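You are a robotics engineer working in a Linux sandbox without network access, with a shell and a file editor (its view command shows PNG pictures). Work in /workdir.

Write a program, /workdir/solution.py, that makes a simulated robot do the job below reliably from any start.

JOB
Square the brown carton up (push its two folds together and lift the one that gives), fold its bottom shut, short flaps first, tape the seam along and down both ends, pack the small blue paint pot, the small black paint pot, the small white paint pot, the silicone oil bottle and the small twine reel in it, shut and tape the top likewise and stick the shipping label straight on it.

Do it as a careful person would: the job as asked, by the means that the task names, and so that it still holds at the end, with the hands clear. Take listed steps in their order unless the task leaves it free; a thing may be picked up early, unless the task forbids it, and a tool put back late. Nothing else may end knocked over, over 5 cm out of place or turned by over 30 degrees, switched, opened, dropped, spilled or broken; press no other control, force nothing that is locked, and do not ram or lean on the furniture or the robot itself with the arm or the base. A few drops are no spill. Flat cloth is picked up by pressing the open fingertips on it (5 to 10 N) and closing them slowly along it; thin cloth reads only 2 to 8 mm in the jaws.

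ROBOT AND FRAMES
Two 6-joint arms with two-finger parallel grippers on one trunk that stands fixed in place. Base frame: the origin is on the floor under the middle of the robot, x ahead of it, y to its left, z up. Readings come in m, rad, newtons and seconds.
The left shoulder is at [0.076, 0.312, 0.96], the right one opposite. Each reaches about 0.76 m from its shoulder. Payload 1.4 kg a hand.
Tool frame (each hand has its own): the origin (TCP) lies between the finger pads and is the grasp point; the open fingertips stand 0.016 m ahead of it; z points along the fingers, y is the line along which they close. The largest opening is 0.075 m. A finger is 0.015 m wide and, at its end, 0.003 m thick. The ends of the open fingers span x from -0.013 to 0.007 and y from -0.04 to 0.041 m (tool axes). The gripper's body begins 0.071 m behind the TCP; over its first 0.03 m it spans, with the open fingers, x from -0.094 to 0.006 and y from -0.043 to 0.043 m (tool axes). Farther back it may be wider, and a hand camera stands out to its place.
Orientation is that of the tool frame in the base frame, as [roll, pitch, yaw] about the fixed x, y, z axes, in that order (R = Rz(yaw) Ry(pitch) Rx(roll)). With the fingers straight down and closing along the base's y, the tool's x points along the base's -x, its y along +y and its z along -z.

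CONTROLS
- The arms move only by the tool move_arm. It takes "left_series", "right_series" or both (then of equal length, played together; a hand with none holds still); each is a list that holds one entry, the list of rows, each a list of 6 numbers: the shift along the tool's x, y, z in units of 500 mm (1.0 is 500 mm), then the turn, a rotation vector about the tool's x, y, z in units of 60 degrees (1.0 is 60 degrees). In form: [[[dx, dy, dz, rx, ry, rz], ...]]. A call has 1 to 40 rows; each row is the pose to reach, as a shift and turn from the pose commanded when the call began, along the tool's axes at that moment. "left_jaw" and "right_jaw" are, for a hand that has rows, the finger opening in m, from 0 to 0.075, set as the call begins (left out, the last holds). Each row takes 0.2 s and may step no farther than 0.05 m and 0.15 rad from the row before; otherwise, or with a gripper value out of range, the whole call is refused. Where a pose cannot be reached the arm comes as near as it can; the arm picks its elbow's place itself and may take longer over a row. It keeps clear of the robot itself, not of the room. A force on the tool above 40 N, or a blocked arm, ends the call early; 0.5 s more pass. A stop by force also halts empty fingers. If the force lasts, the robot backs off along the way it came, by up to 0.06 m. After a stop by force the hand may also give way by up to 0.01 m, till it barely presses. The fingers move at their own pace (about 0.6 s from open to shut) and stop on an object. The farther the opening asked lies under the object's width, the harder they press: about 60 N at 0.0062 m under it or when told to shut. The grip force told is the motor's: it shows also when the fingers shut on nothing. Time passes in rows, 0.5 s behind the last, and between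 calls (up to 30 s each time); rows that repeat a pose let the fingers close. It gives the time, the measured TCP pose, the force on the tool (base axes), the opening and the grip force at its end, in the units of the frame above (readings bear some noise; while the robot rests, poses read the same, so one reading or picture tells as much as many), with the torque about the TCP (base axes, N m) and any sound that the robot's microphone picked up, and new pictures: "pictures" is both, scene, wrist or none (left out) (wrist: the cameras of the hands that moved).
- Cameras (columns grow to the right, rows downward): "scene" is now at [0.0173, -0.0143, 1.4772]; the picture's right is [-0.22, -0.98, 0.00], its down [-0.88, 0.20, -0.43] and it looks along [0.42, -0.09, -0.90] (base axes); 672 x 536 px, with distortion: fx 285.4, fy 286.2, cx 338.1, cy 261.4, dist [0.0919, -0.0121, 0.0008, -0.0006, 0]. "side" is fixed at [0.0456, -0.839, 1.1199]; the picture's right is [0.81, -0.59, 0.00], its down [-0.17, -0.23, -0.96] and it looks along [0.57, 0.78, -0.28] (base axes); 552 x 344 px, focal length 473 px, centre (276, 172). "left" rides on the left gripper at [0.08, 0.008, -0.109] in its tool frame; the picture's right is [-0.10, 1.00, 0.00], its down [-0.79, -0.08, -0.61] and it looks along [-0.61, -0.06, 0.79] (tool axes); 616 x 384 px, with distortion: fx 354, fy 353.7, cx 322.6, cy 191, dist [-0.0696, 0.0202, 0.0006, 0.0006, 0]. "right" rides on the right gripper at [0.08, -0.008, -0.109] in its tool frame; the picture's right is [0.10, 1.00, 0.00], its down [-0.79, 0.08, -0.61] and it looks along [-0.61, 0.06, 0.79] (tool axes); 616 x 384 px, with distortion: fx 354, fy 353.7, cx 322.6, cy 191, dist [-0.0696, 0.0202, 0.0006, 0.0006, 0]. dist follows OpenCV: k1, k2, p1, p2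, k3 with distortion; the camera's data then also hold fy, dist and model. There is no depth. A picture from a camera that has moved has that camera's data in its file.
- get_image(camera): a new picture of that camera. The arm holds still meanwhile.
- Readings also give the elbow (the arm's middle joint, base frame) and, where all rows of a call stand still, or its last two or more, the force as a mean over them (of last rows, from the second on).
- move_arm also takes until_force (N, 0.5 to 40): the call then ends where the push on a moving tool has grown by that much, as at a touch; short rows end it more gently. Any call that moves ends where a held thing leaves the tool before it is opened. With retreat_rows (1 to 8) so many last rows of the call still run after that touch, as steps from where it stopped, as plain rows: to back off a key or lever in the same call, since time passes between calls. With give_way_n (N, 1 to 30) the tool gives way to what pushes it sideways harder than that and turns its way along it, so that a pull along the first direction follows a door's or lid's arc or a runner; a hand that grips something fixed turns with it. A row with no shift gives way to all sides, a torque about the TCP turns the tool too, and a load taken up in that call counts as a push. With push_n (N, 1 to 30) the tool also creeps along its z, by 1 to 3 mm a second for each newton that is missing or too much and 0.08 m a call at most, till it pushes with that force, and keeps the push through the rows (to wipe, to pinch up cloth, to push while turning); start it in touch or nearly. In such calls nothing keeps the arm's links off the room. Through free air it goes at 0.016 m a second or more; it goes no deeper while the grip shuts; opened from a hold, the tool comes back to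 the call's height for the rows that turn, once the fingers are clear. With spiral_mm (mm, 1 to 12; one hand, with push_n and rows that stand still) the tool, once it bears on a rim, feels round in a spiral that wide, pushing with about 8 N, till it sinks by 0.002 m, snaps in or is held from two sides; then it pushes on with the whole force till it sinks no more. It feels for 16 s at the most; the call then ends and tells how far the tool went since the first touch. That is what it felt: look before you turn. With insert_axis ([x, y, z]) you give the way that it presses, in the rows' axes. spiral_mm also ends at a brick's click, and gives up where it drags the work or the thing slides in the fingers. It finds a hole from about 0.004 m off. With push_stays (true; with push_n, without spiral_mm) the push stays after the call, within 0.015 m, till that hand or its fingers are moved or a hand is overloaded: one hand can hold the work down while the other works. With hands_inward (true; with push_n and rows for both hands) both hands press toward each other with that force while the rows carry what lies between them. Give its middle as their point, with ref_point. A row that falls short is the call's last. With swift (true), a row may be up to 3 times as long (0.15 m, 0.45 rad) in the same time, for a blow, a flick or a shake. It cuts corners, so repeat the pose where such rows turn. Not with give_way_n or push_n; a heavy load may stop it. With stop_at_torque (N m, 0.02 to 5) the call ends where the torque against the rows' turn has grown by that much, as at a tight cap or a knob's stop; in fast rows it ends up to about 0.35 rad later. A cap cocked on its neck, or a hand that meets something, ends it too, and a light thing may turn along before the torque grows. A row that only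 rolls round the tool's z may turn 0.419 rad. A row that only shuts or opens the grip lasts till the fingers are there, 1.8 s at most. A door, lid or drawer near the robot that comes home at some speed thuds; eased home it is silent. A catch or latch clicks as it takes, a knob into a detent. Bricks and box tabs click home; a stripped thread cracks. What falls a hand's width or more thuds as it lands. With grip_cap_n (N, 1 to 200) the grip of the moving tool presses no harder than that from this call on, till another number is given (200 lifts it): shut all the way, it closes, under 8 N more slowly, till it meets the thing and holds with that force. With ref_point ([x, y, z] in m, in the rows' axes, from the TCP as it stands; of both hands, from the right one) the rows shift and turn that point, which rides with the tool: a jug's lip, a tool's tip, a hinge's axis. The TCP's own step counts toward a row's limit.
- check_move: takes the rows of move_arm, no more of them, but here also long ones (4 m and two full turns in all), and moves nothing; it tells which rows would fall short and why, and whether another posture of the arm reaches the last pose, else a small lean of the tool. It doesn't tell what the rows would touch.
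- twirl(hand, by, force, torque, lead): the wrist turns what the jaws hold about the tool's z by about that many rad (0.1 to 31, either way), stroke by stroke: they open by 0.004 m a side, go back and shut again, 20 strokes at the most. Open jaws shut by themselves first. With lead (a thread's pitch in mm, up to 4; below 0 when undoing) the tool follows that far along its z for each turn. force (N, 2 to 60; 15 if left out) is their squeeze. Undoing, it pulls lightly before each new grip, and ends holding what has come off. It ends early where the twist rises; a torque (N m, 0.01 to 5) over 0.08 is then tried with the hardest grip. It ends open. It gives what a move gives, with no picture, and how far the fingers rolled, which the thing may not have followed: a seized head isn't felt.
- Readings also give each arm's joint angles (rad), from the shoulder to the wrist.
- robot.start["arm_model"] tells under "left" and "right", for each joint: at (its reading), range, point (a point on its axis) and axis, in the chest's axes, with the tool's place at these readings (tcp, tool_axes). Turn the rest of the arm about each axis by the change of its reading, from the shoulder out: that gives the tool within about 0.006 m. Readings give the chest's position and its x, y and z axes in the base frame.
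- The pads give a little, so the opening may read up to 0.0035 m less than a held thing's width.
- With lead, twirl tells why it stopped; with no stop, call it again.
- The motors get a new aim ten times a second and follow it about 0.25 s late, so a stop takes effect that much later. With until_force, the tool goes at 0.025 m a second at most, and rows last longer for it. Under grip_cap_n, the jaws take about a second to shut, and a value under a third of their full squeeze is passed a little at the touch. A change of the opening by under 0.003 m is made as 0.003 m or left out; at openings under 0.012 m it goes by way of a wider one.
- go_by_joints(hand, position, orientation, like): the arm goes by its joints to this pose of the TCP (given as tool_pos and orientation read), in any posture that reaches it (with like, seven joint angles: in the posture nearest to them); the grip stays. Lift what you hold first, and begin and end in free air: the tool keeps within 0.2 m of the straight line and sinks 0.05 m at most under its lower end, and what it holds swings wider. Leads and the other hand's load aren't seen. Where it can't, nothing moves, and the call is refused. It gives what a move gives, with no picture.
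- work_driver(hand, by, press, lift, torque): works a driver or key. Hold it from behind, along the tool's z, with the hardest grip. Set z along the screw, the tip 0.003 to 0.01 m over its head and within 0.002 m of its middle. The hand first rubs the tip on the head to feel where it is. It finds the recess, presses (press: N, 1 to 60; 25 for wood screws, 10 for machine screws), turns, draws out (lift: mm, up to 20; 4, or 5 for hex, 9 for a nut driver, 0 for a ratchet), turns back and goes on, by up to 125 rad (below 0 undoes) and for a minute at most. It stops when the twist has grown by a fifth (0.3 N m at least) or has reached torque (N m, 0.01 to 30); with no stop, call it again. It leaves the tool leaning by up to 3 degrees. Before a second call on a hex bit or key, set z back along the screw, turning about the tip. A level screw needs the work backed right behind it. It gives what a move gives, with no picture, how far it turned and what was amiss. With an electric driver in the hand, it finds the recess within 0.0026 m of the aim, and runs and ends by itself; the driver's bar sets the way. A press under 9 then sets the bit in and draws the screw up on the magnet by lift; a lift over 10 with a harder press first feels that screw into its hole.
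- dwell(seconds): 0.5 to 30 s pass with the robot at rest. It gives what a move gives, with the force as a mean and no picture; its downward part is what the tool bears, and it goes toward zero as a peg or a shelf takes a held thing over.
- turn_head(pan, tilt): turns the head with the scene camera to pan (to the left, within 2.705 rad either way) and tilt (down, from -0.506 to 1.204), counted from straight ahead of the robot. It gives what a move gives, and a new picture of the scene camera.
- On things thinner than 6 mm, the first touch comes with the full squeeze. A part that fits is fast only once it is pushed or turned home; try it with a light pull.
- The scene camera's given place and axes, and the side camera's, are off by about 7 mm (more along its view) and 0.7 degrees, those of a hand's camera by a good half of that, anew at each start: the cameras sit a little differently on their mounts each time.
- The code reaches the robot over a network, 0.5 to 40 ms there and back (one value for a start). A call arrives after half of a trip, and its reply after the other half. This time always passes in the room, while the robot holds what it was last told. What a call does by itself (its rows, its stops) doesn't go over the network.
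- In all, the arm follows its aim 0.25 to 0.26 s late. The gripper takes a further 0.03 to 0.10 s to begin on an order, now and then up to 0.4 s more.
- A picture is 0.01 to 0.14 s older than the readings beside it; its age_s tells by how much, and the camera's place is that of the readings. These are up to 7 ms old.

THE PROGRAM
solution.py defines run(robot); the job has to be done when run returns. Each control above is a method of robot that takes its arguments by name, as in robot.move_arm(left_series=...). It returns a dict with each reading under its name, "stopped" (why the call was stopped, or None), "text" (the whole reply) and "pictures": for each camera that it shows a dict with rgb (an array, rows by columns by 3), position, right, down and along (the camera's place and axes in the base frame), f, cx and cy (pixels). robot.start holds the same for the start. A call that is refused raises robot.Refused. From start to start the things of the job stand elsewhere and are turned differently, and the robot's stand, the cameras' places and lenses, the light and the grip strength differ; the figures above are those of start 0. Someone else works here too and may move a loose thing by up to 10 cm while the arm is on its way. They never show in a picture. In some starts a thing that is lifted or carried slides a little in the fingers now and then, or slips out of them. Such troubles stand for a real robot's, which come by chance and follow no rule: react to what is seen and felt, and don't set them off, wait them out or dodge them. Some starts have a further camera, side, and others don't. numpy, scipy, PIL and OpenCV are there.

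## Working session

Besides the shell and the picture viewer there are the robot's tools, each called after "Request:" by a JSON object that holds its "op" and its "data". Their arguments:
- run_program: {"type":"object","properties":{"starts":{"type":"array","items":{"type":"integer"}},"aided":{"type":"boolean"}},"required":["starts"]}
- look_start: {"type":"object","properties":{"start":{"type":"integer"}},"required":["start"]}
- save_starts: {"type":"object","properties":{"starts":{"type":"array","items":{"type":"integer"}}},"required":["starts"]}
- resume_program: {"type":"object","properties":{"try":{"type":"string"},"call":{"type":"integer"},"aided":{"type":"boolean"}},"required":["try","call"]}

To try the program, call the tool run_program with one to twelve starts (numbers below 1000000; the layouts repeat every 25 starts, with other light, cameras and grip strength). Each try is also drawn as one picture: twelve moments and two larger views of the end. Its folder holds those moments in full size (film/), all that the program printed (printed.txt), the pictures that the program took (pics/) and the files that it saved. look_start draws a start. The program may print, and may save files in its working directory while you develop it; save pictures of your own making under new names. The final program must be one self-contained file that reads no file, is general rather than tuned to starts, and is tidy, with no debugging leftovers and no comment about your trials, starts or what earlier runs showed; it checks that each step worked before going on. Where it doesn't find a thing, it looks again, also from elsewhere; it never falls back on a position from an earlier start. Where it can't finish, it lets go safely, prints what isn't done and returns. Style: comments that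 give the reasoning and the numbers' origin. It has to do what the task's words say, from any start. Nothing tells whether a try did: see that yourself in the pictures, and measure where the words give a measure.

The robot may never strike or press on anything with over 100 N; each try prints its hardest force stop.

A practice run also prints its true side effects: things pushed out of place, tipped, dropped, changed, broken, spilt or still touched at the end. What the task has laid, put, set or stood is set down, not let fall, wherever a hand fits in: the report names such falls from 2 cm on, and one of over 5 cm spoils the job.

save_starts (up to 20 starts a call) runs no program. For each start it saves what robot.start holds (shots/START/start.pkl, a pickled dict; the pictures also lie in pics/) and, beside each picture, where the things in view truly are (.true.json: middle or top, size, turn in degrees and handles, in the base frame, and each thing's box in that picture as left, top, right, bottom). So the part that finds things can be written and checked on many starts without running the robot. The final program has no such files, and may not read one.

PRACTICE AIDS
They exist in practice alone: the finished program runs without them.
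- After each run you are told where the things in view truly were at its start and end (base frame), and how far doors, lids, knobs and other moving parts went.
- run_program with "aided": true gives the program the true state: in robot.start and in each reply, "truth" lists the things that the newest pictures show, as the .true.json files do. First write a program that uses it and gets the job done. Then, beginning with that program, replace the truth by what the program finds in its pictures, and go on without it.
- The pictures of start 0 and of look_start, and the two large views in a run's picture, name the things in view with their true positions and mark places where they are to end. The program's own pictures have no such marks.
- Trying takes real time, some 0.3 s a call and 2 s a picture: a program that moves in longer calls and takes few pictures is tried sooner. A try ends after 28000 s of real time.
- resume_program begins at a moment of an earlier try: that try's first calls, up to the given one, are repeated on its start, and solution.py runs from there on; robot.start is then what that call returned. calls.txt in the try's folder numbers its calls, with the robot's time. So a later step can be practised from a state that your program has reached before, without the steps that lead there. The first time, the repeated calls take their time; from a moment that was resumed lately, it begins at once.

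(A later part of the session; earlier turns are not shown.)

```bash
cd /workdir && sed -n 1,420p src/p5_job.py
```

```text
from p4_bench import *  #dev

# ---------------------------------------------------------------------------------------------
# The job's steps
# ---------------------------------------------------------------------------------------------

TRIES = 4
FLAT_FOLDS = HALF_LENGTH, -HALF_LENGTH - 2 * HALF_WIDTH  # y of the flat carton's two folds

ITEM_JAW, ITEM_GRIP = 0.07, 20  # that force carries the items and dents none
# The right hand packs with its camera to the right and raised. In the carton's right half that
# stays above the right flap. For each item: x, y in the carton and the hand's lean from the wall.
PACKING_AIM = aim(0, 9, 180)
SLOTS = (0.044, -0.076, 14), (-0.044, -0.076, -14), (0.044, -0.01, 14), (-0.01, -0.041, 0), (-0.045, -0.006, -14)
LABEL_ASIDE = -0.022  # on the near half of the top, as the card on the bench shows it


class Roller:
    """Guides the gun's roller in the plane of the seam: y along it, z up from the upper creases.

    Tape sticks only under 3 N or more, and 8 N on a wall slide the held carton. The force readings are too
    rough for that, so the joints' springs are set for the force, with their friction allowed for.
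    """
    TOP = CARD + ROLLER_RADIUS

    def __init__(self, arm, carton, grip, aside):
        self.arm, self.carton, self.grip, self.aside, self.part = arm, carton, grip, aside, app(inv(grip), ROLLER)
        self.last, self.friction, self.steering = arm.angles, np.zeros(6), np.zeros(3)

    def pose(self, y, z):
        """The tool's pose with the gun nose down and its roller at y, z. It leans as the wrist needs."""
        R = self.carton.pose[:3, :3] @ Rx(-np.interp(y, [-0.11, -0.05, 0.04], [0, 2, 15])) @ axes([-1, 0, 0], -UP)
        return touching(self.carton.point(self.aside, y, z), R, ROLLER) @ self.grip

    @property
    def place(self):
        return app(inv(self.carton.pose), app(self.arm.pose, self.part)) - [self.aside, 0, self.carton.rim]

    def move(self, y, z, push=ZERO):
        """One step toward y, z: with this push along it, and steered by the last miss across it."""
        arm, pose, normal = self.arm, self.pose(y, z), push / max(np.linalg.norm(push), 1e-9)
        angles = arm.solve(pose)[0]
        self.friction += (abs(angles - self.last) / 0.008).clip(0, 1) * (np.sign(angles - self.last) * FRICTION
                                                                         - self.friction)
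        self.last = angles
        self.steering -= 0.4 * normal * (normal @ self.steering)
        force = self.carton.pose[:3, :3] @ (push + self.steering)
        before = arm.rig.heard.count('rip')  #dev
        arm.rig.play({arm: [arm.target(pose, force, self.part, self.friction / SERVO)]}, 0.008)
        miss = self.place - [0, y, z]
        print(f'({normal[1] + normal[2]:.0f}', *(self.place * 1000).round().astype(int), end='r' * (arm.rig.heard.count('rip') - before) + ') ') if VERBOSE else 0  #dev
        if np.abs(miss).max() > 0.045:
            raise Trouble('the roller has lost the carton')
        self.steering = (self.steering - 80 * (miss - normal * (normal @ miss))).clip(-3, 3)

    def climb(self, z):
        """Set the tape on the right wall at z and roll up it on to the top. Returns y at the wall."""
        push, self.last = np.array([0, 6.0, 0]), self.arm.angles
        for share in (0.5, 1, 1):
            self.move(self.place[1], z, share * push)
        wall = self.place[1]
        if abs(wall + HALF_LENGTH + ROLLER_RADIUS) > 0.025:
            raise Trouble('the roller does not meet the wall')
        while self.place[2] < -0.014 and z < 0.01:
            z += 0.01 if z < -0.025 else 0.005
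            self.move(wall, z, push)
            wall += (self.place[1] - wall).clip(-0.004, 0.004) / 2
        # Pushed over the edge it would spring ahead by 10 mm for each newton, so it is lifted round.
        for ahead, z in ((0, z), (0, 0.012), (0.004, self.TOP + 0.01), (0.024, self.TOP + 0.012)):
            self.move(wall + ahead, z)
        for _ in range(4):
            # It bears safely once its axle is 13 mm in from the edge.
            if self.place[1] < wall + ROLLER_RADIUS + 0.013:
                self.move(wall + 0.03, self.TOP + 0.012)
        for push in (4, 8):
            self.move(max(self.place[1], wall + 0.032), self.TOP, -push * UP)
        return wall

    def run(self, end):
        start = self.place[1]
        for y in np.linspace(start, end, 2 + int(abs(end - start) / 0.014))[1:]:
            if self.place[2] < 0:
                raise Trouble('the roller has run off the top')
            self.move(y, self.place[2], -8 * UP)


class Job(Workplace):
    def __init__(self, robot):
        super().__init__(robot)
        self.flat_goal = self.home = self.in_hand = self.taken_at = None
        self.turning = False  # while the carton is being turned over
        self.misses = 0  # how often the present step has gone wrong
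        # The roller has to be within 15 mm of the seam. Pressed down, it runs 12 mm nearer than it is aimed;
        # where a strip has not taken, the next one is aimed 8 mm to one side, then to the other.
        self.asides = [0.012, 0.02, 0.004]

    # ----- Squaring up -----

    def lean_at_fold(self, arm, flat):
        """How a hand best leans (heading, tilt, roll) with its fingertips at its fold, and the merit.

        The hands lean outward by about 45 degrees, so that the walls can rise between them, and
        they should face the folds as squarely as their reach allows.
        """
        boxes = self.clutter('carton')
        if arm is self.left:
            y, best = FLAT_FOLDS[0] + 0.011, (-75, 42)
            leans = itertools.product(range(-90, -29, 10), range(30, 61, 6), (-90, 90))
            boxes.append(block(flat, WALL + 2 * FLAP, 2 * HALF_LENGTH, 2 * HALF_WIDTH))
        else:
            y, best = FLAT_FOLDS[1] - 0.017, (62, 45)
            leans = itertools.product((26, 35, 44, 53, 62, 75), (38, 45), (90, -90))
        return arm.choose(leans, lambda lean: [touching(app(flat, [0, y, z]), flat[:3, :3] @ aim(*lean))
                                               for z in (0, 0.04)], boxes, behind=0,
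                          cost=lambda lean: abs(lean[0] - best[0]) / 600 + abs(lean[1] - best[1]) / 300)

    def make_room(self):
        """Lay the gun out of the way, and choose where the carton is squared and where it stands."""
        self.park()
        if self.gun_rest is None:
            self.gun_rest = self.rest_for_gun()
        self.move_gun(self.gun_rest)

        def cost(flat):
            # The fingertips need bare bench at both folds; the items' mat goes up to 0.055 m beyond them.
            edge = min(app(flat, [0, y, 0])[0] for y in FLAT_FOLDS) - self.edge - 0.04
            mat = min(block(flat, WALL + 2 * FLAP, 2 * HALF_LENGTH, 1).distance(pose[:3, 3])
                      for pose in self.items.values()) - 0.07
            # Standing the carton up is easiest from x = 0.49, y = -0.18; nearer, the trunk is in the way.
            return (np.interp(flat[0, 3], [0.4, 0.43, 0.49, 0.52], [0.25, 0.05, 0, 0.03]) - 20 * min(0, edge, mat)
                    + 0.2 * abs(flat[1, 3] + 0.18) + abs(yaw_of(flat)) / 600)

        places, least = itertools.product(np.arange(0.4, 0.53, 0.03), np.arange(-0.36, -0.17, 0.015),
                                          range(-20, 21, 10)), np.inf
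        for flat in sorted((on_table(*place) for place in places if place[0] > self.edge + 0.08), key=cost):
            if cost(flat) < least:
                # The left hand counts more: it could knock an item over, the right one only nudge the gun.
                total = cost(flat) - 2 * self.lean_at_fold(self.left, flat)[1] - self.lean_at_fold(self.right, flat)[1]
                if total < least:
                    self.flat_goal, least = flat, total
        # Both hands reach all of the carton at y = -0.225. To turn, it needs a circle of 0.132 m beside the mat.
        y = min(-0.225, *(pose[1, 3] - 0.19 for pose in self.items.values()))
        # Farther to the right it has to stand nearer, for the left hand's reach.
        self.home = on_table(max(np.interp(y, [-0.29, -0.225], [0.41, 0.455]), self.edge + 0.092), y, 4)
        while self.feeder_box().distance(self.home[:3, 3] + [0.02, 0, 0.03]) < 0.15:
            self.home[1, 3] -= 0.005
        if VERBOSE: print('  rest', self.gun_rest[:2, 3].round(2), round(yaw_of(self.gun_rest)), 'flat', self.flat_goal[:2, 3], round(yaw_of(self.flat_goal)), *[(self.lean_at_fold(a, self.flat_goal)[0], np.round(a.chosen, 3)) for a in self.rig.arms], 'home', self.home[:2, 3].round(3))  #dev

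    def carry_gun(self, place):
        """One move toward a place; where the wrist cannot turn the gun that far, it is laid down part turned."""
        over = OVER if self.gun[2, 2] < 0 else frame()
        goals = [place] + [self.gun_home @ frame(ROLL, Rz(by)) @ frame(-ROLL) for by in range(-120, 121, 30)]
        grip, goal = self.right.choose(
            itertools.product(PLAIN_GRIPS + TURNED_GRIPS, goals),
            lambda way: [moved(at @ way[0], UP * z) for at in (self.gun @ over, way[1]) for z in (0, 0.07)],
            cost=lambda way: apart(way[1], place) + np.linalg.norm(turn_between(way[1], place)) / 10)[0]
        print('   carry', np.round(grip[0, [0, 2]], 2), goal[:2, 3], round(yaw_of(goal)), np.round(self.right.chosen, 2))  #dev
        self.take_gun(over @ grip)
        self.put_gun(goal @ over)

    def turn_gun_over(self):
        """Hang the gun by its handle's end, so loosely that it swivels, and lay it down the other way.

        Returns False if the hand cannot do that where the gun lies.
        """
        arm, start, end = self.right, self.gun @ OVER, -0.038

        def way_up(side, tilt, back, by):
            # It is 0.284 m from there to the nose, which drags over the bench.
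            hanging = moved(start @ frame([0.15, 0, 0], Rz(by)) @ handle_grip(side, 40, 0, 0.26),
                            Rz(arm.heading(start[:3, 3])) @ [-back, 0, 0])
            return [start @ handle_grip(side, tilt, end), start @ handle_grip(side, tilt, end, 0.1), hanging]

        def way_down(side, place, tilt):
            return [place @ handle_grip(side, lean, end + ahead, up)
                    for lean, ahead, up in ((40, 0.1, 0.25), (40, 0.02, 0.11), (tilt, 0, 0.04), (tilt, 0, 0))]

        up, merit = arm.choose(itertools.product((-1, 1), (0, 12, 24, -12, -24), (0, 0.05, 0.1), range(-40, 41, 20)),
                               lambda way: way_up(*way), cost=lambda way: abs(way[1]) / 1000 + way[2] / 2 + abs(way[3]) / 1000)
        print('   up', up, round(merit, 2), np.round(arm.chosen, 2))  #dev
        if merit < -0.25:
            return False
        places = [self.gun_home @ frame(ROLL, Rz(by)) @ frame(-ROLL) for by in range(-30, 91, 15)]
        down = arm.choose(itertools.product([-up[0]], places, (12, 24)), lambda way: way_down(*way), self.clutter('gun', 'handle'),
                          cost=lambda way: apart(way[1], self.gun_home) / 2)[0]
        print('   down', down[1][:2, 3], round(yaw_of(down[1])), down[2], np.round(arm.chosen, 2))  #dev
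        if not hasattr(arm.rig.robot, 'move_arm'): return way_up(*up), way_down(*down)  #dev
        self.take_gun(inv(self.gun) @ way_up(*up)[0], force=LOOSE)
        arm.load = Load(weight=GUN_WEIGHT)
        arm.go(way_up(*up)[-1], step=0.015)
        trace_gun('hanging')  #dev
        # Held fast, it swings through with the hand, till its nose points down at the other side.
        arm.grip(0, FULL_GRIP)
        arm.travel(way_down(*down)[0], self.clutter())
        trace_gun('swung')  #dev
        self.feel_gun()
        arm.go(way_down(*down)[1], step=0.015)
        trace_gun('touched')  #dev
        arm.grip(0, LOOSE)
        arm.load, self.grip, self.gun = Load(), None, down[1]
        arm.lead(way_down(*down)[2:], step=0.012)
        trace_gun('down')  #dev
        arm.grip(0.06)
        arm.go(moved(arm.pose, UP * 0.09))
        return True

    def move_gun(self, place):
        for moves in itertools.count():
            self.park()
            self.locate_gun()
            if apart(self.gun, place) < 0.025 and np.linalg.norm(turn_between(self.gun, place)) < np.radians(8):
                return
            if moves == 5:
                raise Trouble('the gun does not get to its place')
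            if self.gun[2, 2] > 0:
                self.carry_gun(place)
            elif not self.turn_gun_over():
                self.carry_gun(self.gun_home)

    def put_gun_back(self):
        self.move_gun(self.gun_home)

    def slide_flat(self):
        """Press the carton flat and slide it to its place; the open fingertips hold better than the bench."""
        arm, goal = self.right, self.flat_goal

        def fingers(flat, z, square=0.0):
            top = Rx(-square) @ [0, -2 * HALF_WIDTH, 0] + [0, 2 * HALF_WIDTH - 0.08, z]
            return touching(app(flat, top), flat[:3, :3] @ aim(0, 15))

        for _ in range(4):
            self.locate_lying()
            if apart(self.lying, goal) < 0.015 and abs(yaw_of(inv(goal) @ self.lying)) < 7 and self.square < 3:
                return
            self.approach(self.locate_lying,
                          lambda: arm.travel(fingers(self.lying, 0.05, self.square), self.clutter(), jaw=0.075))
            start = self.lying
            arm.lead([fingers(start, 0.025, self.square)])
            arm.go(fingers(start, 0.007, self.square / 2), fingers(start, 0.007), push=-8 * UP, step=0.01)
            # The bench's friction takes about half of the push, and the carton turns less than the hand.
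            push = 4 * (goal - start)[:3, 3] / max(apart(goal, start), 0.015) - 8 * UP
            end = fingers(goal, 0.007) @ frame(R=Rz(np.clip(yaw_of(inv(goal) @ start), -10, 10)))
            arm.go(blend(fingers(start, 0.007), end, 0.5), end, push=push, step=0.012)
            arm.lead([end], 4, push, step=0.012)
            arm.go(moved(arm.pose, UP * 0.06), step=0.015)
            # Its creases keep some of a bend that they have had.
            self.lying, self.square = goal, max(self.square - 10, 2)
            self.park(arm)
        if apart(self.locate_lying(), goal) > 0.03 or abs(yaw_of(inv(goal) @ self.lying)) > 15:
            raise Trouble('the flat carton does not slide to its place')

    def push_folds(self):
        """Press the two folds together and lift the right one, which gives."""
        left, right = self.rig.arms
        (stop, merit), ((heading, tilt, roll), _) = (self.lean_at_fold(arm, self.lying) for arm in self.rig.arms)
        if VERBOSE: print('   leans', stop, round(merit, 2), np.round(left.chosen, 3), heading, tilt, roll, np.round(right.chosen, 3))  #dev
        if merit < -0.45:
            raise Trouble('the left hand has no room at its fold')

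        def at_left(out, z):
            return touching(app(self.lying, [0, FLAT_FOLDS[0] + out, z]), self.lying[:3, :3] @ aim(*stop))

        def at_wall(angle, along, z=0.004):
            """The right fingertips that far along the right wall when it has risen by angle."""
            place = Rx(-angle) @ [0, -along, 0] + [0, -HALF_LENGTH, z]
            R = aim(heading, np.interp(angle, [40, 85, 135], [tilt, 35, 18]), roll)
            return touching(app(self.lying, place), self.lying[:3, :3] @ R)

        def hover():
            left.travel(at_left(0.011, 0.045), self.clutter(), 0, 0.015)
            # The gap between the right fingertips takes the fold's edge.
            right.travel(at_wall(0, 0.172, 0.045), self.clutter(), 0.008, 0.015)

        self.approach(self.locate_lying, hover)
        self.rig.lead([(at_left(0.011, z), at_wall(0, 0.172, z)) for z in (0.025, 0.008, -0.002)])
        inward = self.lying[:3, 1]
        # The squeeze gives the friction that lifts the fold; as the wall rises it is eased off.
        for squeeze, angle in ((4, 0), (12, 0), (12, 12), (6, 20), (2, 40))[0 if self.square < 18 else 3:]:
            lift = inward * squeeze + UP * (1 if angle else -2)
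            self.rig.play({left: [left.target(at_left(-0.001, 0.004), -inward * squeeze - 3 * UP)],
                           right: [right.target(at_wall(angle, 0.15 - angle / 13000), lift)]}, 0.012)
            trace(f'F{squeeze} a{angle}', self.lying)  #dev
        for angle in (55, 70, 85, 85):
            # The left hand may give way, and the carton slides with it.
            given = app(inv(self.lying) @ left.pose, TIP)[1] - FLAT_FOLDS[0] - 0.003
            self.lying = moved(self.lying, inward * max(given, 0))
            right.lead([at_wall(angle, 0.15)], 5, step=0.012)
        trace('85', self.lying)  #dev
        # If it has only tilted up, the folds are still 0.365 m apart instead of 0.27 m.
        if np.linalg.norm(app(left.pose, TIP) - app(right.pose, TIP)) > 0.305:
            right.go(*[at_wall(angle, 0.16) for angle in (55, 30, 5)], step=0.015)
            raise Trouble('the carton has tilted instead of opening')
        # The creases spring back by 45 degrees, so they are opened that much too far. There the
        # left hand is in the way; a press on the fold keeps the carton from sliding without it.
        right.go(at_wall(90, 0.157), push=2 * inward - 9 * UP, step=0.012)
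        trace('top', self.lying)  #dev
        left.go(at_left(0.02, 0.05), at_left(0.06, 0.17), step=0.02)
        self.park(left)
        trace('free', self.lying)  #dev
        right.go(*[at_wall(angle, 0.157) for angle in (105, 120, 135)], push=-9 * UP, step=0.012)
        trace('over', self.lying)  #dev
        # On the way back 4 N balance the creases' spring, which would else shoot the carton aside.
        right.go(*[at_wall(angle, 0.157) for angle in (125, 110, 98)], push=-4 * UP, step=0.015)
        trace('back', self.lying)  #dev
        right.go(at_wall(90, 0.175), at_wall(88, 0.23), step=0.012)
        trace('off', self.lying)  #dev

    def square_up(self):
        if self.carton is not None or self.square > 68:
            return
        if self.square < 18:
            self.slide_flat()
        self.push_folds()
        self.square = 80.0
        self.park()
        self.locate_lying()
        if self.square < 68:
            raise Trouble('the carton is not square')

    def set_up(self):
        self.square_up()
        if self.carton is None:
            self.stand_up()

    def stand_up(self):
        """Pinch the upper one of the near flaps and tip the lying carton over its far edge."""
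        arm, hold = self.right, FLAP - 0.022  # from the flap's crease to the pinch
        taped = self.far_flaps.any()
        beyond = CARD if taped else FLAP
        goal = self.home @ frame([-HALF_WIDTH, 0, 0])
        goal[0, 3] = max(goal[0, 3], self.edge + 0.07)

        def pinch(slant, pulled, angle, tilt, raised=0.0):
            """For the carton pulled that far to its goal and tipped by angle, with the flap raised."""
            start = self.lying @ frame([WALL / 2 + beyond, -2 * HALF_WIDTH * np.cos(np.radians(self.square)), 0])
            edge = blend(start, goal, pulled)
            crease = edge @ frame(R=Ry(angle)) @ frame([-WALL - beyond, 0, 2 * HALF_WIDTH + 0.002], Ry(raised))
            return frame(app(crease, [-hold, 0, 0]), edge[:3, :3] @ aim(0, tilt, 90) @ Ry(slant))

        def way_in(tilt, slant):
            # The lower finger comes down behind the flap's edge and then slips under it.
            pose, back = pinch(slant, 0, 0, tilt), self.lying[:3, :3] @ [-0.04, 0, 0]
            return [moved(pose, back + UP * 0.05), moved(pose, back), pose]

        def way_up(tilt, slant):
            # The far edge trails behind up to the angle at which the carton balances on it: 59 degrees,
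            # or 38 with that end shut.
            stages = ((1, 24, 54), (1, 36, 44)) if taped else ((0.6, 36, 42), (1, 45, 24))
            return [pinch(slant, *stage, 12 if taped else 15) for stage in ((0.05, 18, min(tilt + 4, 68)), *stages)]

        def way_over(tilt, slant):
            return [pinch(slant, 1, angle, min(tilt, max(84 - angle, 24))) for angle in (48, 60, 75, 92)]

        # The hand may slant in the flap's plane, which keeps the wrist off the trunk.
        tilt, slant = arm.choose(itertools.product((70, 62, 54, 46), range(-30, 31, 10)),
                                 lambda lean: way_in(*lean) + way_up(*lean) + way_over(*lean), opening=0.06,
                                 cost=lambda lean: abs(lean[1]) / 500 - lean[0] / 400)[0]
        if VERBOSE: print('   tilt', tilt, slant, np.round(arm.chosen, 3))  #dev
        self.approach(self.locate_lying, lambda: arm.travel(way_in(tilt, slant)[0], self.clutter(), 0.06, 0.015))
        arm.lead(way_in(tilt, slant), 4)
        # The flap has to line up with the fingers as they shut, or they press the carton flat.
        arm.go(pinch(slant, 0, 0, tilt, 78 - tilt), jaw=0.02, step=0.01)
        if not 0.001 < arm.grip(0, FULL_GRIP) < 0.006:
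            raise Trouble('the fingers missed the flap')
        for pose in way_up(tilt, slant):
            arm.go(pose)
            trace('tip', goal)  #dev
        # Between loose fingers the edge bears on the bench again, and they steer the carton over it.
        arm.grip(0.02)
        arm.go(*way_over(tilt, slant), step=0.02)
        trace('up', goal)  #dev
        arm.grip(0.06)
        arm.go(moved(arm.pose, UP * 0.06), step=0.02)
        self.carton = Standing(goal @ frame([HALF_WIDTH, 0, 0]), UPRIGHT if taped else BOTTOM_UP, self.square)
        self.park()
        self.locate_carton()

    # ----- The flaps -----

    def hover_over(self, arm, pose_of, jaw=0.0):
        """Bring a hand over a pose on the carton."""
        self.approach(self.locate_carton, lambda: arm.travel(moved(pose_of(), UP * 0.035), self.clutter(), jaw, 0.015))

    def spread_near_flap(self):
        """Turning over can leave it leaning in: 5 degrees are not to be seen, but stop the short flaps."""
        arm, carton = self.right, self.carton

        def pose(x, z=0.055):
            return touching(carton.point(x, -0.02, z), carton.aim(0, 10, -90))

        self.hover_over(arm, lambda: pose(0, 0.07))
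        # That bends it out by 18 degrees, of which about half stay.
        arm.lead([pose(x) for x in (0, -0.05, -0.088, -0.088)], 4)
        trace('spread', carton.pose)  #dev
        arm.go(pose(-0.04), pose(-0.03, 0.12))
        carton.flaps[NEAR] = -5

    def pinch_flap(self, side):
        """Pinch an upright flap with slanting fingers, which bends it in by 45 degrees.

        A mere push would slide the carton. Returns the hand's pose for any angle of the flap.
        """
        arm, carton = self.right, self.carton

        def pinching(way, angle, hand=None):
            slant, roll, place = way
            return frame(app(carton.flap(side, angle), [0, place, FLAP - 0.015]),
                         carton.flap(side, hand or angle)[:3, :3] @ Rx(slant) @ aim(0, 0, roll))

        def poses(way):
            astride = pinching(way, carton.flaps[side] + 14, 45)
            return [moved(astride, UP * 0.07), astride, pinching(way, 45), pinching(way, 75 if side == FAR else 45)]

        # The far flap is taken from the right, clear of the near flap and of the left hand.
        ways = (itertools.product((35, 40, 45, 50), [90], [-0.08]) if side == FAR else
                itertools.product(range(-40, 41, 10), (-90, 90), np.arange(-3, 4) * 0.01))
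        plates = carton.plates(carton.pose, carton.square, *carton.flaps)
        way = arm.choose(ways, poses, [] if side == FAR else plates[:3 * side + 1] + plates[3 * side + 2:], 0.06,
                         cost=lambda way: -way[0] / 1000 if side == FAR else abs(way[0]) / 1000 + abs(way[2]) / 2)[0]
        if VERBOSE: print('   way', side, way, np.round(arm.chosen, 3))  #dev
```

```bash
cd /workdir && sed -n 420,780p src/p5_job.py
```

```text
        if VERBOSE: print('   way', side, way, np.round(arm.chosen, 3))  #dev
        self.approach(self.locate_carton, lambda: arm.travel(poses(way)[0], self.clutter(), 0.07, 0.015))
        over, astride, bent, _ = poses(way)
        arm.lead([blend(over, astride, 0.6), astride], 4)
        for share, jaw in ((0.4, 0.04), (0.8, 0.02), (1, 0.004)):
            arm.lead([blend(astride, bent, share)], 4, jaw=jaw)
        trace(f'bent {arm.squeeze}', carton.pose)  #dev
        carton.flaps[side] = 45
        return lambda angle, hand=None: pinching(way, angle, hand)

    def release_flap(self, side, pinching, rest):
        """Let a pinched flap spring back to its rest, and draw the fingers off it without a touch."""
        arm, loose = self.right, pinching(rest, 45)
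        arm.go(pinching(45), step=0.012)
        arm.grip(0.03)
        arm.go(loose, jaw=0.03 + (45 - min(rest, 45)) * 0.0017, step=0.01)
        out = moved(loose, 0.05 * self.carton.flap(side, 40)[:3, 2])
        arm.go(out, moved(out, UP * 0.05), step=0.02)
        trace('left', self.carton.pose)  #dev
        self.carton.flaps[side] = rest

    def start_flap(self, side):
        """Bend a short flap in so far that it can be pressed down from above."""
        if self.carton.flaps[side] < 12:
            if side == LEFT and self.carton.rim == UPRIGHT or self.misses:
                self.spread_near_flap()
            self.release_flap(side, self.pinch_flap(side), STARTED)
            # On its way in between the long flaps it has pulled the carton halfway square.
            self.carton.square = (self.carton.square + 90) / 2

    def crease_flap(self, side):
        """Fold a short flap on down into the carton, so far that it springs back only to shut."""
        arm, carton, k = self.right, self.carton, 1 if side == LEFT else -1

        def shape(angle):
            # On its way down between the long walls the flap pulls the carton square.
            return Standing(carton.pose, carton.rim, np.interp(angle, [10, 110], [carton.square, 88]))

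        def pressing(angle):
            lean = np.interp(angle, [56, 110], [35, 0])
            R = shape(angle).flap(side)[:3, :3] @ Rz(-90 * k) @ Rx(lean * k) @ aim(0, 10)
            return shape(angle).folding(side, angle, R, 0.033 * k, edges=OPEN_EDGE * [1, k, 1])

        self.start_flap(side)
        angles = carton.way_down(side, 56)
        self.hover_over(arm, lambda: pressing(angles[0]), 0.075)
        arm.lead([moved(pressing(angles[0]), UP * 0.012), *map(pressing, angles)], 9)
        trace('56', carton.pose)  #dev
        if arm.pose[2, 3] > pressing(56)[2, 3] + 0.022:
            carton.flaps[side] = 0
            raise Trouble('a flap does not bend')
        arm.lead([pressing(angle) for angle in range(64, 129, 8)], 12)
        trace('128', carton.pose)  #dev
        # The other finger comes down outside the wall. 11 mm between them make 170 degrees.
        astride = touching(app(shape(128).flap(side), [-0.008, 0.033 * k, -0.036]), pressing(128)[:3, :3])
        for share in (0.25, 0.5, 0.75, 1):
            arm.lead([blend(pressing(128), astride, share)], 12, jaw=0.075 - 0.05 * share)
        arm.grip(0.011)
        caught = arm.squeeze > 0.7  # the crease pushes back with 2 N
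        trace(f'pinched {arm.squeeze}', carton.pose)  #dev
        arm.grip(0.04)
        arm.go(moved(arm.pose, UP * 0.02), jaw=0.06, step=0.01)
        arm.go(moved(arm.pose, UP * 0.12), step=0.02)
        trace('out', carton.pose)  #dev
        if not caught:
            raise Trouble('the flap has slipped past the fingers')
        carton.flaps[side], carton.square = 95, 88

    def fold(self, arm, side, poses_of):
        """Push a flap down through poses that lie 8 degrees apart, and hold it there."""
        carton, poses = self.carton, poses_of()
        arm.lead([moved(poses[0], UP * 0.012), *poses[:-7]], 10)
        trace('half', carton.pose)  #dev
        # Up to here the push is mostly sideways, and the carton may have slid by 15 mm.
        carton.flaps[side] = max(carton.flaps[side], 30)
        self.locate_carton(True, free=[])
        arm.lead(poses_of()[-7:], 12)
        trace('down', carton.pose)  #dev
        if app(arm.pose, TIP)[2] > carton.point(0, 0, 0.024)[2]:
            raise Trouble('a flap does not go down')
        carton.flaps[side] = 90

    def hold_right_flap(self):
        """Over the packed things the right flap cannot be creased, so the right hand holds it shut."""
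        carton = self.carton

        def poses():
            # At the end the hand swings round to the right, out of the near flap's way.
            first, last = frame(R=carton.aim(-40, 17, -120)), frame(R=carton.aim(35, 18, -55))
            return ([carton.folding(RIGHT, angle, first[:3, :3], 0.035) for angle in carton.way_down(RIGHT, 88)]
                    + [touching(app(carton.flap(RIGHT, angle), [0, 0.035, 0.056]), blend(first, last, share)[:3, :3])
                       for angle, share in ((92, 0.5), (96, 1))])

        self.start_flap(RIGHT)
        self.hover_over(self.right, lambda: poses()[0])
        self.fold(self.right, RIGHT, poses)

    def fold_near_flap(self):
        """The left hand folds it, while the right one holds the right flap shut or the far one still."""
        left, right, carton = self.left, self.right, self.carton

        def poses():
            return [carton.folding(NEAR, angle, carton.aim(-80, 52, -90), -0.045)
                    for angle in (*carton.way_down(NEAR, 88), 92, 92)]

        holding, pinching = carton.rim == UPRIGHT and carton.flaps[NEAR] < 25, None
        if holding:
            carton.flaps[RIGHT] = min(carton.flaps[RIGHT], SPRUNG)
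            self.hold_right_flap()
        elif carton.flaps[FAR] < FOLDED:
            pinching = self.pinch_flap(FAR)
        self.locate_carton(True, free=[left])
        way = poses()
        left.travel(moved(way[0], UP * 0.035), self.clutter(), 0, 0.015)
        self.fold(left, NEAR, poses)
        left.go(way[-6], moved(way[-9], UP * 0.06), step=0.02)
        carton.flaps[NEAR] = SPRUNG
        self.park(left)
        if pinching:
            self.locate_carton(True, free=[left])
            self.fold_far_flap(pinching)
        elif holding:
            right.go(moved(right.pose, [0, -0.02, 0.12]))

    def fold_far_flap(self, pinching=None):
        pinching = pinching or self.pinch_flap(FAR)
        # At 80 degrees the lower finger meets the short flap.
        self.right.lead([pinching(angle) for angle in (56, 68, 80, 80)], 6, step=0.012)
        trace('far', self.carton.pose)  #dev
        self.right.go(pinching(62), step=0.012)
        self.release_flap(FAR, pinching, SPRUNG - 6)

    def fold_flaps(self):
        """Fold those flaps that stand open, the short ones first."""
        carton = self.carton
        steps = [(LEFT, lambda: self.crease_flap(LEFT)), (RIGHT, lambda: self.crease_flap(RIGHT)),
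                 (NEAR, self.fold_near_flap), (FAR, self.fold_far_flap)]
        for side, step in steps:
            # Over the packed things the right flap is folded together with the near one.
            if (side in carton.in_view() and carton.flaps[side] < (70 if side % 2 else FOLDED)
                    and (side != RIGHT or carton.rim == BOTTOM_UP)):
                self.place_carton(self.home, 0.035 if carton.rim == UPRIGHT or side != LEFT else 0.045)
                step()
                self.park()
                self.locate_carton()
                if carton.flaps[side] < 30:
                    raise Trouble('a flap still stands open')

    def press_flaps(self):
        """The shut right fingers lie across both long flaps and press them down near the right end.

        The flaps' sideways pushes cancel, so that the empty carton stays where it is.
        """
        arm, carton = self.right, self.carton

        def poses(lean):
            heights = *np.linspace(FLAP * np.cos(np.radians(carton.flaps[FAR])), CARD, 6), CARD
            # The near flap's edge does not slide along the fingers, so they follow its arc.
            return [touching(carton.point(np.interp(z, [CARD, 0.02, 0.04], [0.06, 0.055, 0.042]), -0.055, z),
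                             carton.aim(*lean, -90)) for z in heights]

        lean = arm.choose(itertools.product((0, 10, 20, 30), (50, 55, 60)), lambda lean: poses(lean)[::6],
                          cost=lambda lean: abs(lean[0] - 20) / 1000 + abs(lean[1] - 55) / 500)[0]
        if VERBOSE: print('   bar lean', lean, np.round(arm.chosen, 3))  #dev
        self.hover_over(arm, lambda: poses(lean)[0])
        arm.lead(poses(lean), 9)
        trace('bar', carton.pose)  #dev
        if app(arm.pose, TIP)[2] > carton.point(0, 0, 0.032)[2]:
            raise Trouble('the long flaps do not go down')
        carton.flaps[[NEAR, FAR]] = 78

    def hold_flaps(self):
        """Each left fingertip keeps one long flap down near the left end, with 10 N between them.

        Sprung flaps lie too far apart to be caught by them, so the right hand presses them down first.
        """
        arm, carton, opening = self.left, self.carton, 0.044

        def poses():
            # Leaning less, the hand would not reach; from 50 degrees on the fingertips lose their hold.
            return [touching(app(carton.flap(NEAR, angle), [0, -0.072, 0.055]), carton.aim(-68, 37),
                             HEEL - [0, opening / 2, 0]) for angle in (*carton.way_down(NEAR, 88), 92, 92)]

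        sprung = carton.flaps[FAR] < 70
        if sprung:
            self.press_flaps()
        self.approach(lambda near: self.locate_carton(near, [arm]) if near else carton.pose,
                      lambda: arm.travel(moved(poses()[0], UP * 0.035), self.clutter(), opening, 0.015))
        arm.lead([moved(poses()[0], UP * 0.012), *poses()], 12, part=HEEL)
        # The push to the right stands against the roller's.
        arm.go(arm.pose, push=carton.pose[:3, :3] @ [0, -2.5, -10], part=HEEL, step=0.01)
        trace(f'held {np.degrees(np.arccos(-arm.pose[2, 2])):.0f}', carton.pose)  #dev
        # The short flaps under them may keep them 10 degrees up, till the roller comes.
        if app(arm.pose, HEEL)[2] > carton.point(0, 0, 0.027)[2]:
            raise Trouble('the long flaps do not go down')
        carton.flaps = SHUT.copy()
        if sprung:
            self.right.go(moved(self.right.pose, UP * 0.05), step=0.015)
            self.park(self.right)
        self.locate_carton(True, free=[self.right])
        if carton.flaps.min() < 70:
            raise Trouble('a flap still stands open')
        x, y, _ = app(inv(carton.pose) @ arm.pose, HEEL)
        if abs(x) > 0.014 or not 0.045 < y < 0.095:
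            raise Trouble('the carton has slid from under the fingers')

    # ----- Taping -----

    def tape_half(self):
        """Lay a strip from halfway down the right wall, over the edge, to 40 mm past the middle.

        The gun cannot be brought down the left wall, so the carton is turned round for the other half.
        """
        left, right, carton = self.left, self.right, self.carton
        self.move_gun(self.gun_rest)
        if self.misses and carton.flaps.min() > 70 and not self.tape_fault():
            return
        self.fold_flaps()
        self.place_carton(self.home, 0.025)
        self.hold_flaps()
        self.take_gun(WORKING_GRIP, free=[right])
        roller = Roller(right, carton, self.grip, self.asides[0])
        right.travel(roller.pose(-0.16, 0.01), self.clutter())
        trace_gun('there')  #dev
        right.lead([roller.pose(-0.16, 0.01)] * 2, 12)
        roller = Roller(right, carton, self.see_gun_in_hand(), self.asides[0])
        # The wall is 101 mm high, and the top's strip has to begin on bare card, above the bottom's.
        start = -0.05 if carton.rim == BOTTOM_UP else -0.045
        right.lead([roller.pose(-0.135, z) for z in (-0.025, start, start)], 12)
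        self.rig.heard = ''  #dev
        wall = roller.climb(start)
        trace('corner', carton.pose)  #dev
        roller.run(wall + 0.06)
        # By now the tape holds the flaps, and the gun needs the left hand's place.
        left.go(left.pose, moved(left.pose, carton.pose[:3, :3] @ [0, 0.07, 0.02]), step=0.02)
        self.park(left)
        roller.run(0.04)
        trace('laid', carton.pose)  #dev
        # Lifting the gun draws the tape across the blade.
        right.go(roller.pose(0.04, 0.045), roller.pose(0.04, 0.14), step=0.015)
        if VERBOSE: print('   heard', self.rig.heard.count('rip'), self.rig.heard.count('snap'))  #dev
        trace_gun('cut')  #dev
        self.put_gun(self.gun_rest)
        self.park()
        self.locate_carton()
        fault = self.tape_fault()
        if fault:
            self.asides.append(self.asides.pop(0))
            raise Trouble(fault)

    def tape_fault(self):
        """What is amiss with the strip on the right half, or None."""
        carton, picture = self.carton, self.look_at_end()
        taped = self.tape_on_end(picture)
        # The strip is 48 mm wide: 12 grid places, so 72 of them are 24 mm of its length.
        if (taped[:, 1] > carton.rim - 0.04).sum() < 72:
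            return 'the tape does not run down the end'
        seam = app(carton.pose, cuboid((-0.006, 0.006), np.arange(-0.095, 0.01, 0.005), [carton.rim + CARD]))
        for each in (picture, self.eye.scene()):
            # Where the tape mirrors a lamp it shows neither its own colour nor the card's.
            covered = each.at(np.maximum(each.layer('tape'), 1 - each.layer('card')), each.project(seam)).mean()
            print('   covered', round(covered, 2))  #dev
            if covered > 0.75:
                return None
        return 'the tape does not cover the seam'

    # ----- Packing -----

    def grasp(self, arm, item, foot, tilts=None):
        """The best tool pose on the top of an item that stands at foot, and its merit."""
        top = foot[:3, 3] + UP * item.grip
        if arm is self.right:
            # A lean across the fingers gains reach; as they shut, the item rocks into line with them.
            options = [(Rz(heading) @ Rx(lean) @ PACKING_AIM, lean / 150)
                       for heading in range(-120, -14, 15) for lean in (0, 5, 10, 15)]
        else:
            options = [(aim(arm.heading(top) + aside, tilt), abs(aside) / 1000 + tilt / 1000)
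                       for aside in range(-45, 46, 15) for tilt in tilts or (15, 25, 35)]
        (R, _), merit = arm.choose(options, lambda option: [frame(top + UP * z, option[0]) for z in (0, 0.05)],
                                   self.clutter(item), ITEM_JAW, cost=lambda option: option[1])
        return frame(top, R), merit

    def take_item(self, arm, item, tilts=None):
        def pose():
            return self.grasp(arm, item, self.items[item], tilts)[0]

        def hover():
            # 20 mm toward the camera's side, so that it sees the whole item.
            arm.travel(moved(pose() @ frame([0.02, 0, 0]), UP * 0.05), self.clutter(), ITEM_JAW, 0.015)

        self.approach(lambda near: self.locate_item(item, near and arm), hover)
        grasp = pose()
        if VERBOSE: print('   grasp', arm.name, np.round(arm.chosen, 3))  #dev
        arm.lead([moved(grasp, UP * z) for z in (0.04, 0.025, 0.01, 0, 0)], 6)
        if arm.grip(0, ITEM_GRIP) > item.held + 0.004:
            # Too deep: the fingertips are on its shoulder.
            arm.grip(0.06)
            arm.lead([moved(grasp, UP * 0.006)] * 2, 6)
            arm.grip(0)
        if abs(arm.opening - item.held) > 0.005:
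            raise Trouble(f'the fingers missed the {item.name}')
        trace('grip', self.items[item])  #dev
        # One ball holds all of it that hangs below the fingers; each weighs under 1 N.
        arm.load = Load([*grasp[2, :3] * (0.02 - item.grip), 0.032], 0.6)
        self.in_hand, self.taken_at = item, grasp
        arm.go(moved(grasp, UP * 0.05), step=0.015)
        self.feel_item(arm)

    def feel_item(self, arm):
        if arm.opening < self.in_hand.held / 2:
            raise Trouble(f'the {self.in_hand.name} has slipped out of the fingers')

    def let_go_item(self, arm, jaw):
        self.feel_item(arm)
        self.in_hand, arm.load = None, Load()
        arm.grip(jaw)

    def set_down(self, arm, pose):
        """Stand the held item on the bench, with the tool at this pose."""
        arm.travel(moved(pose, UP * 0.04), self.clutter(self.in_hand), margin=0.012)
        arm.lead([moved(pose, UP * z) for z in (0.02, 0.006, -0.002)], 5, step=0.012)
        self.let_go_item(arm, ITEM_JAW)
        arm.go(moved(pose, UP * 0.06), step=0.02)

    def relay(self, item):
        """The left hand brings an item to the free place at which the right one takes it best."""
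        arm, picture, start = self.left, self.eye.scene(), self.items[item]
        places = [ground(picture, x, y) for x in np.arange(self.edge + 0.04, 0.55, 0.015)
                  for y in np.arange(-0.15, 0.2, 0.015) if np.hypot(x - SHOULDER[0], y + SHOULDER[1]) < 0.56]
        places = [foot for foot, even in places if even > 0.8]
        if not places:
            raise Trouble('there is no free place between the hands')
        goal = max(places, key=lambda foot: sum(self.grasp(hand, item, foot)[1] for hand in self.rig.arms)
                   - 0.2 * apart(foot, start))
        tilts = max(([15], [25], [35]), key=lambda tilts: sum(self.grasp(arm, item, foot, tilts)[1]
                                                              for foot in (start, goal)))
        if VERBOSE: print('   relay', goal[:3, 3], len(places), tilts, [round(self.grasp(hand, item, goal)[1], 2) for hand in self.rig.arms])  #dev
        self.take_item(arm, item, tilts)
        self.set_down(arm, self.grasp(arm, item, goal, tilts)[0])
        self.items[item] = goal
        self.park(arm)

    def pack(self, item):
        arm, carton = self.right, self.carton
        if item not in self.items:
            return
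        self.place_carton(self.home, 0.035)
        picture = self.eye.scene()
        for each in self.items:
            self.locate_item(each, picture=picture)
        if self.grasp(arm, item, self.items[item])[1] < -0.2:
            self.relay(item)
        self.take_item(arm, item)
        x, y, lean = SLOTS[ITEMS.index(item)]

        def holding(share, z, pitch=0.0):
            """The tool pose with the item's lowest edge z above the floor, that far toward its place."""
            foot = [share * x, np.interp(share, [0, 0.7], [-0.045, y]),
                    2 * CARD + z + item.width / 2 * abs(np.sin(np.radians(share * lean)))]
            return carton.pose @ frame(foot, Rx(pitch) @ Ry(-share * lean) @ Rz(-90)) @ frame(UP * item.grip, PACKING_AIM)
```

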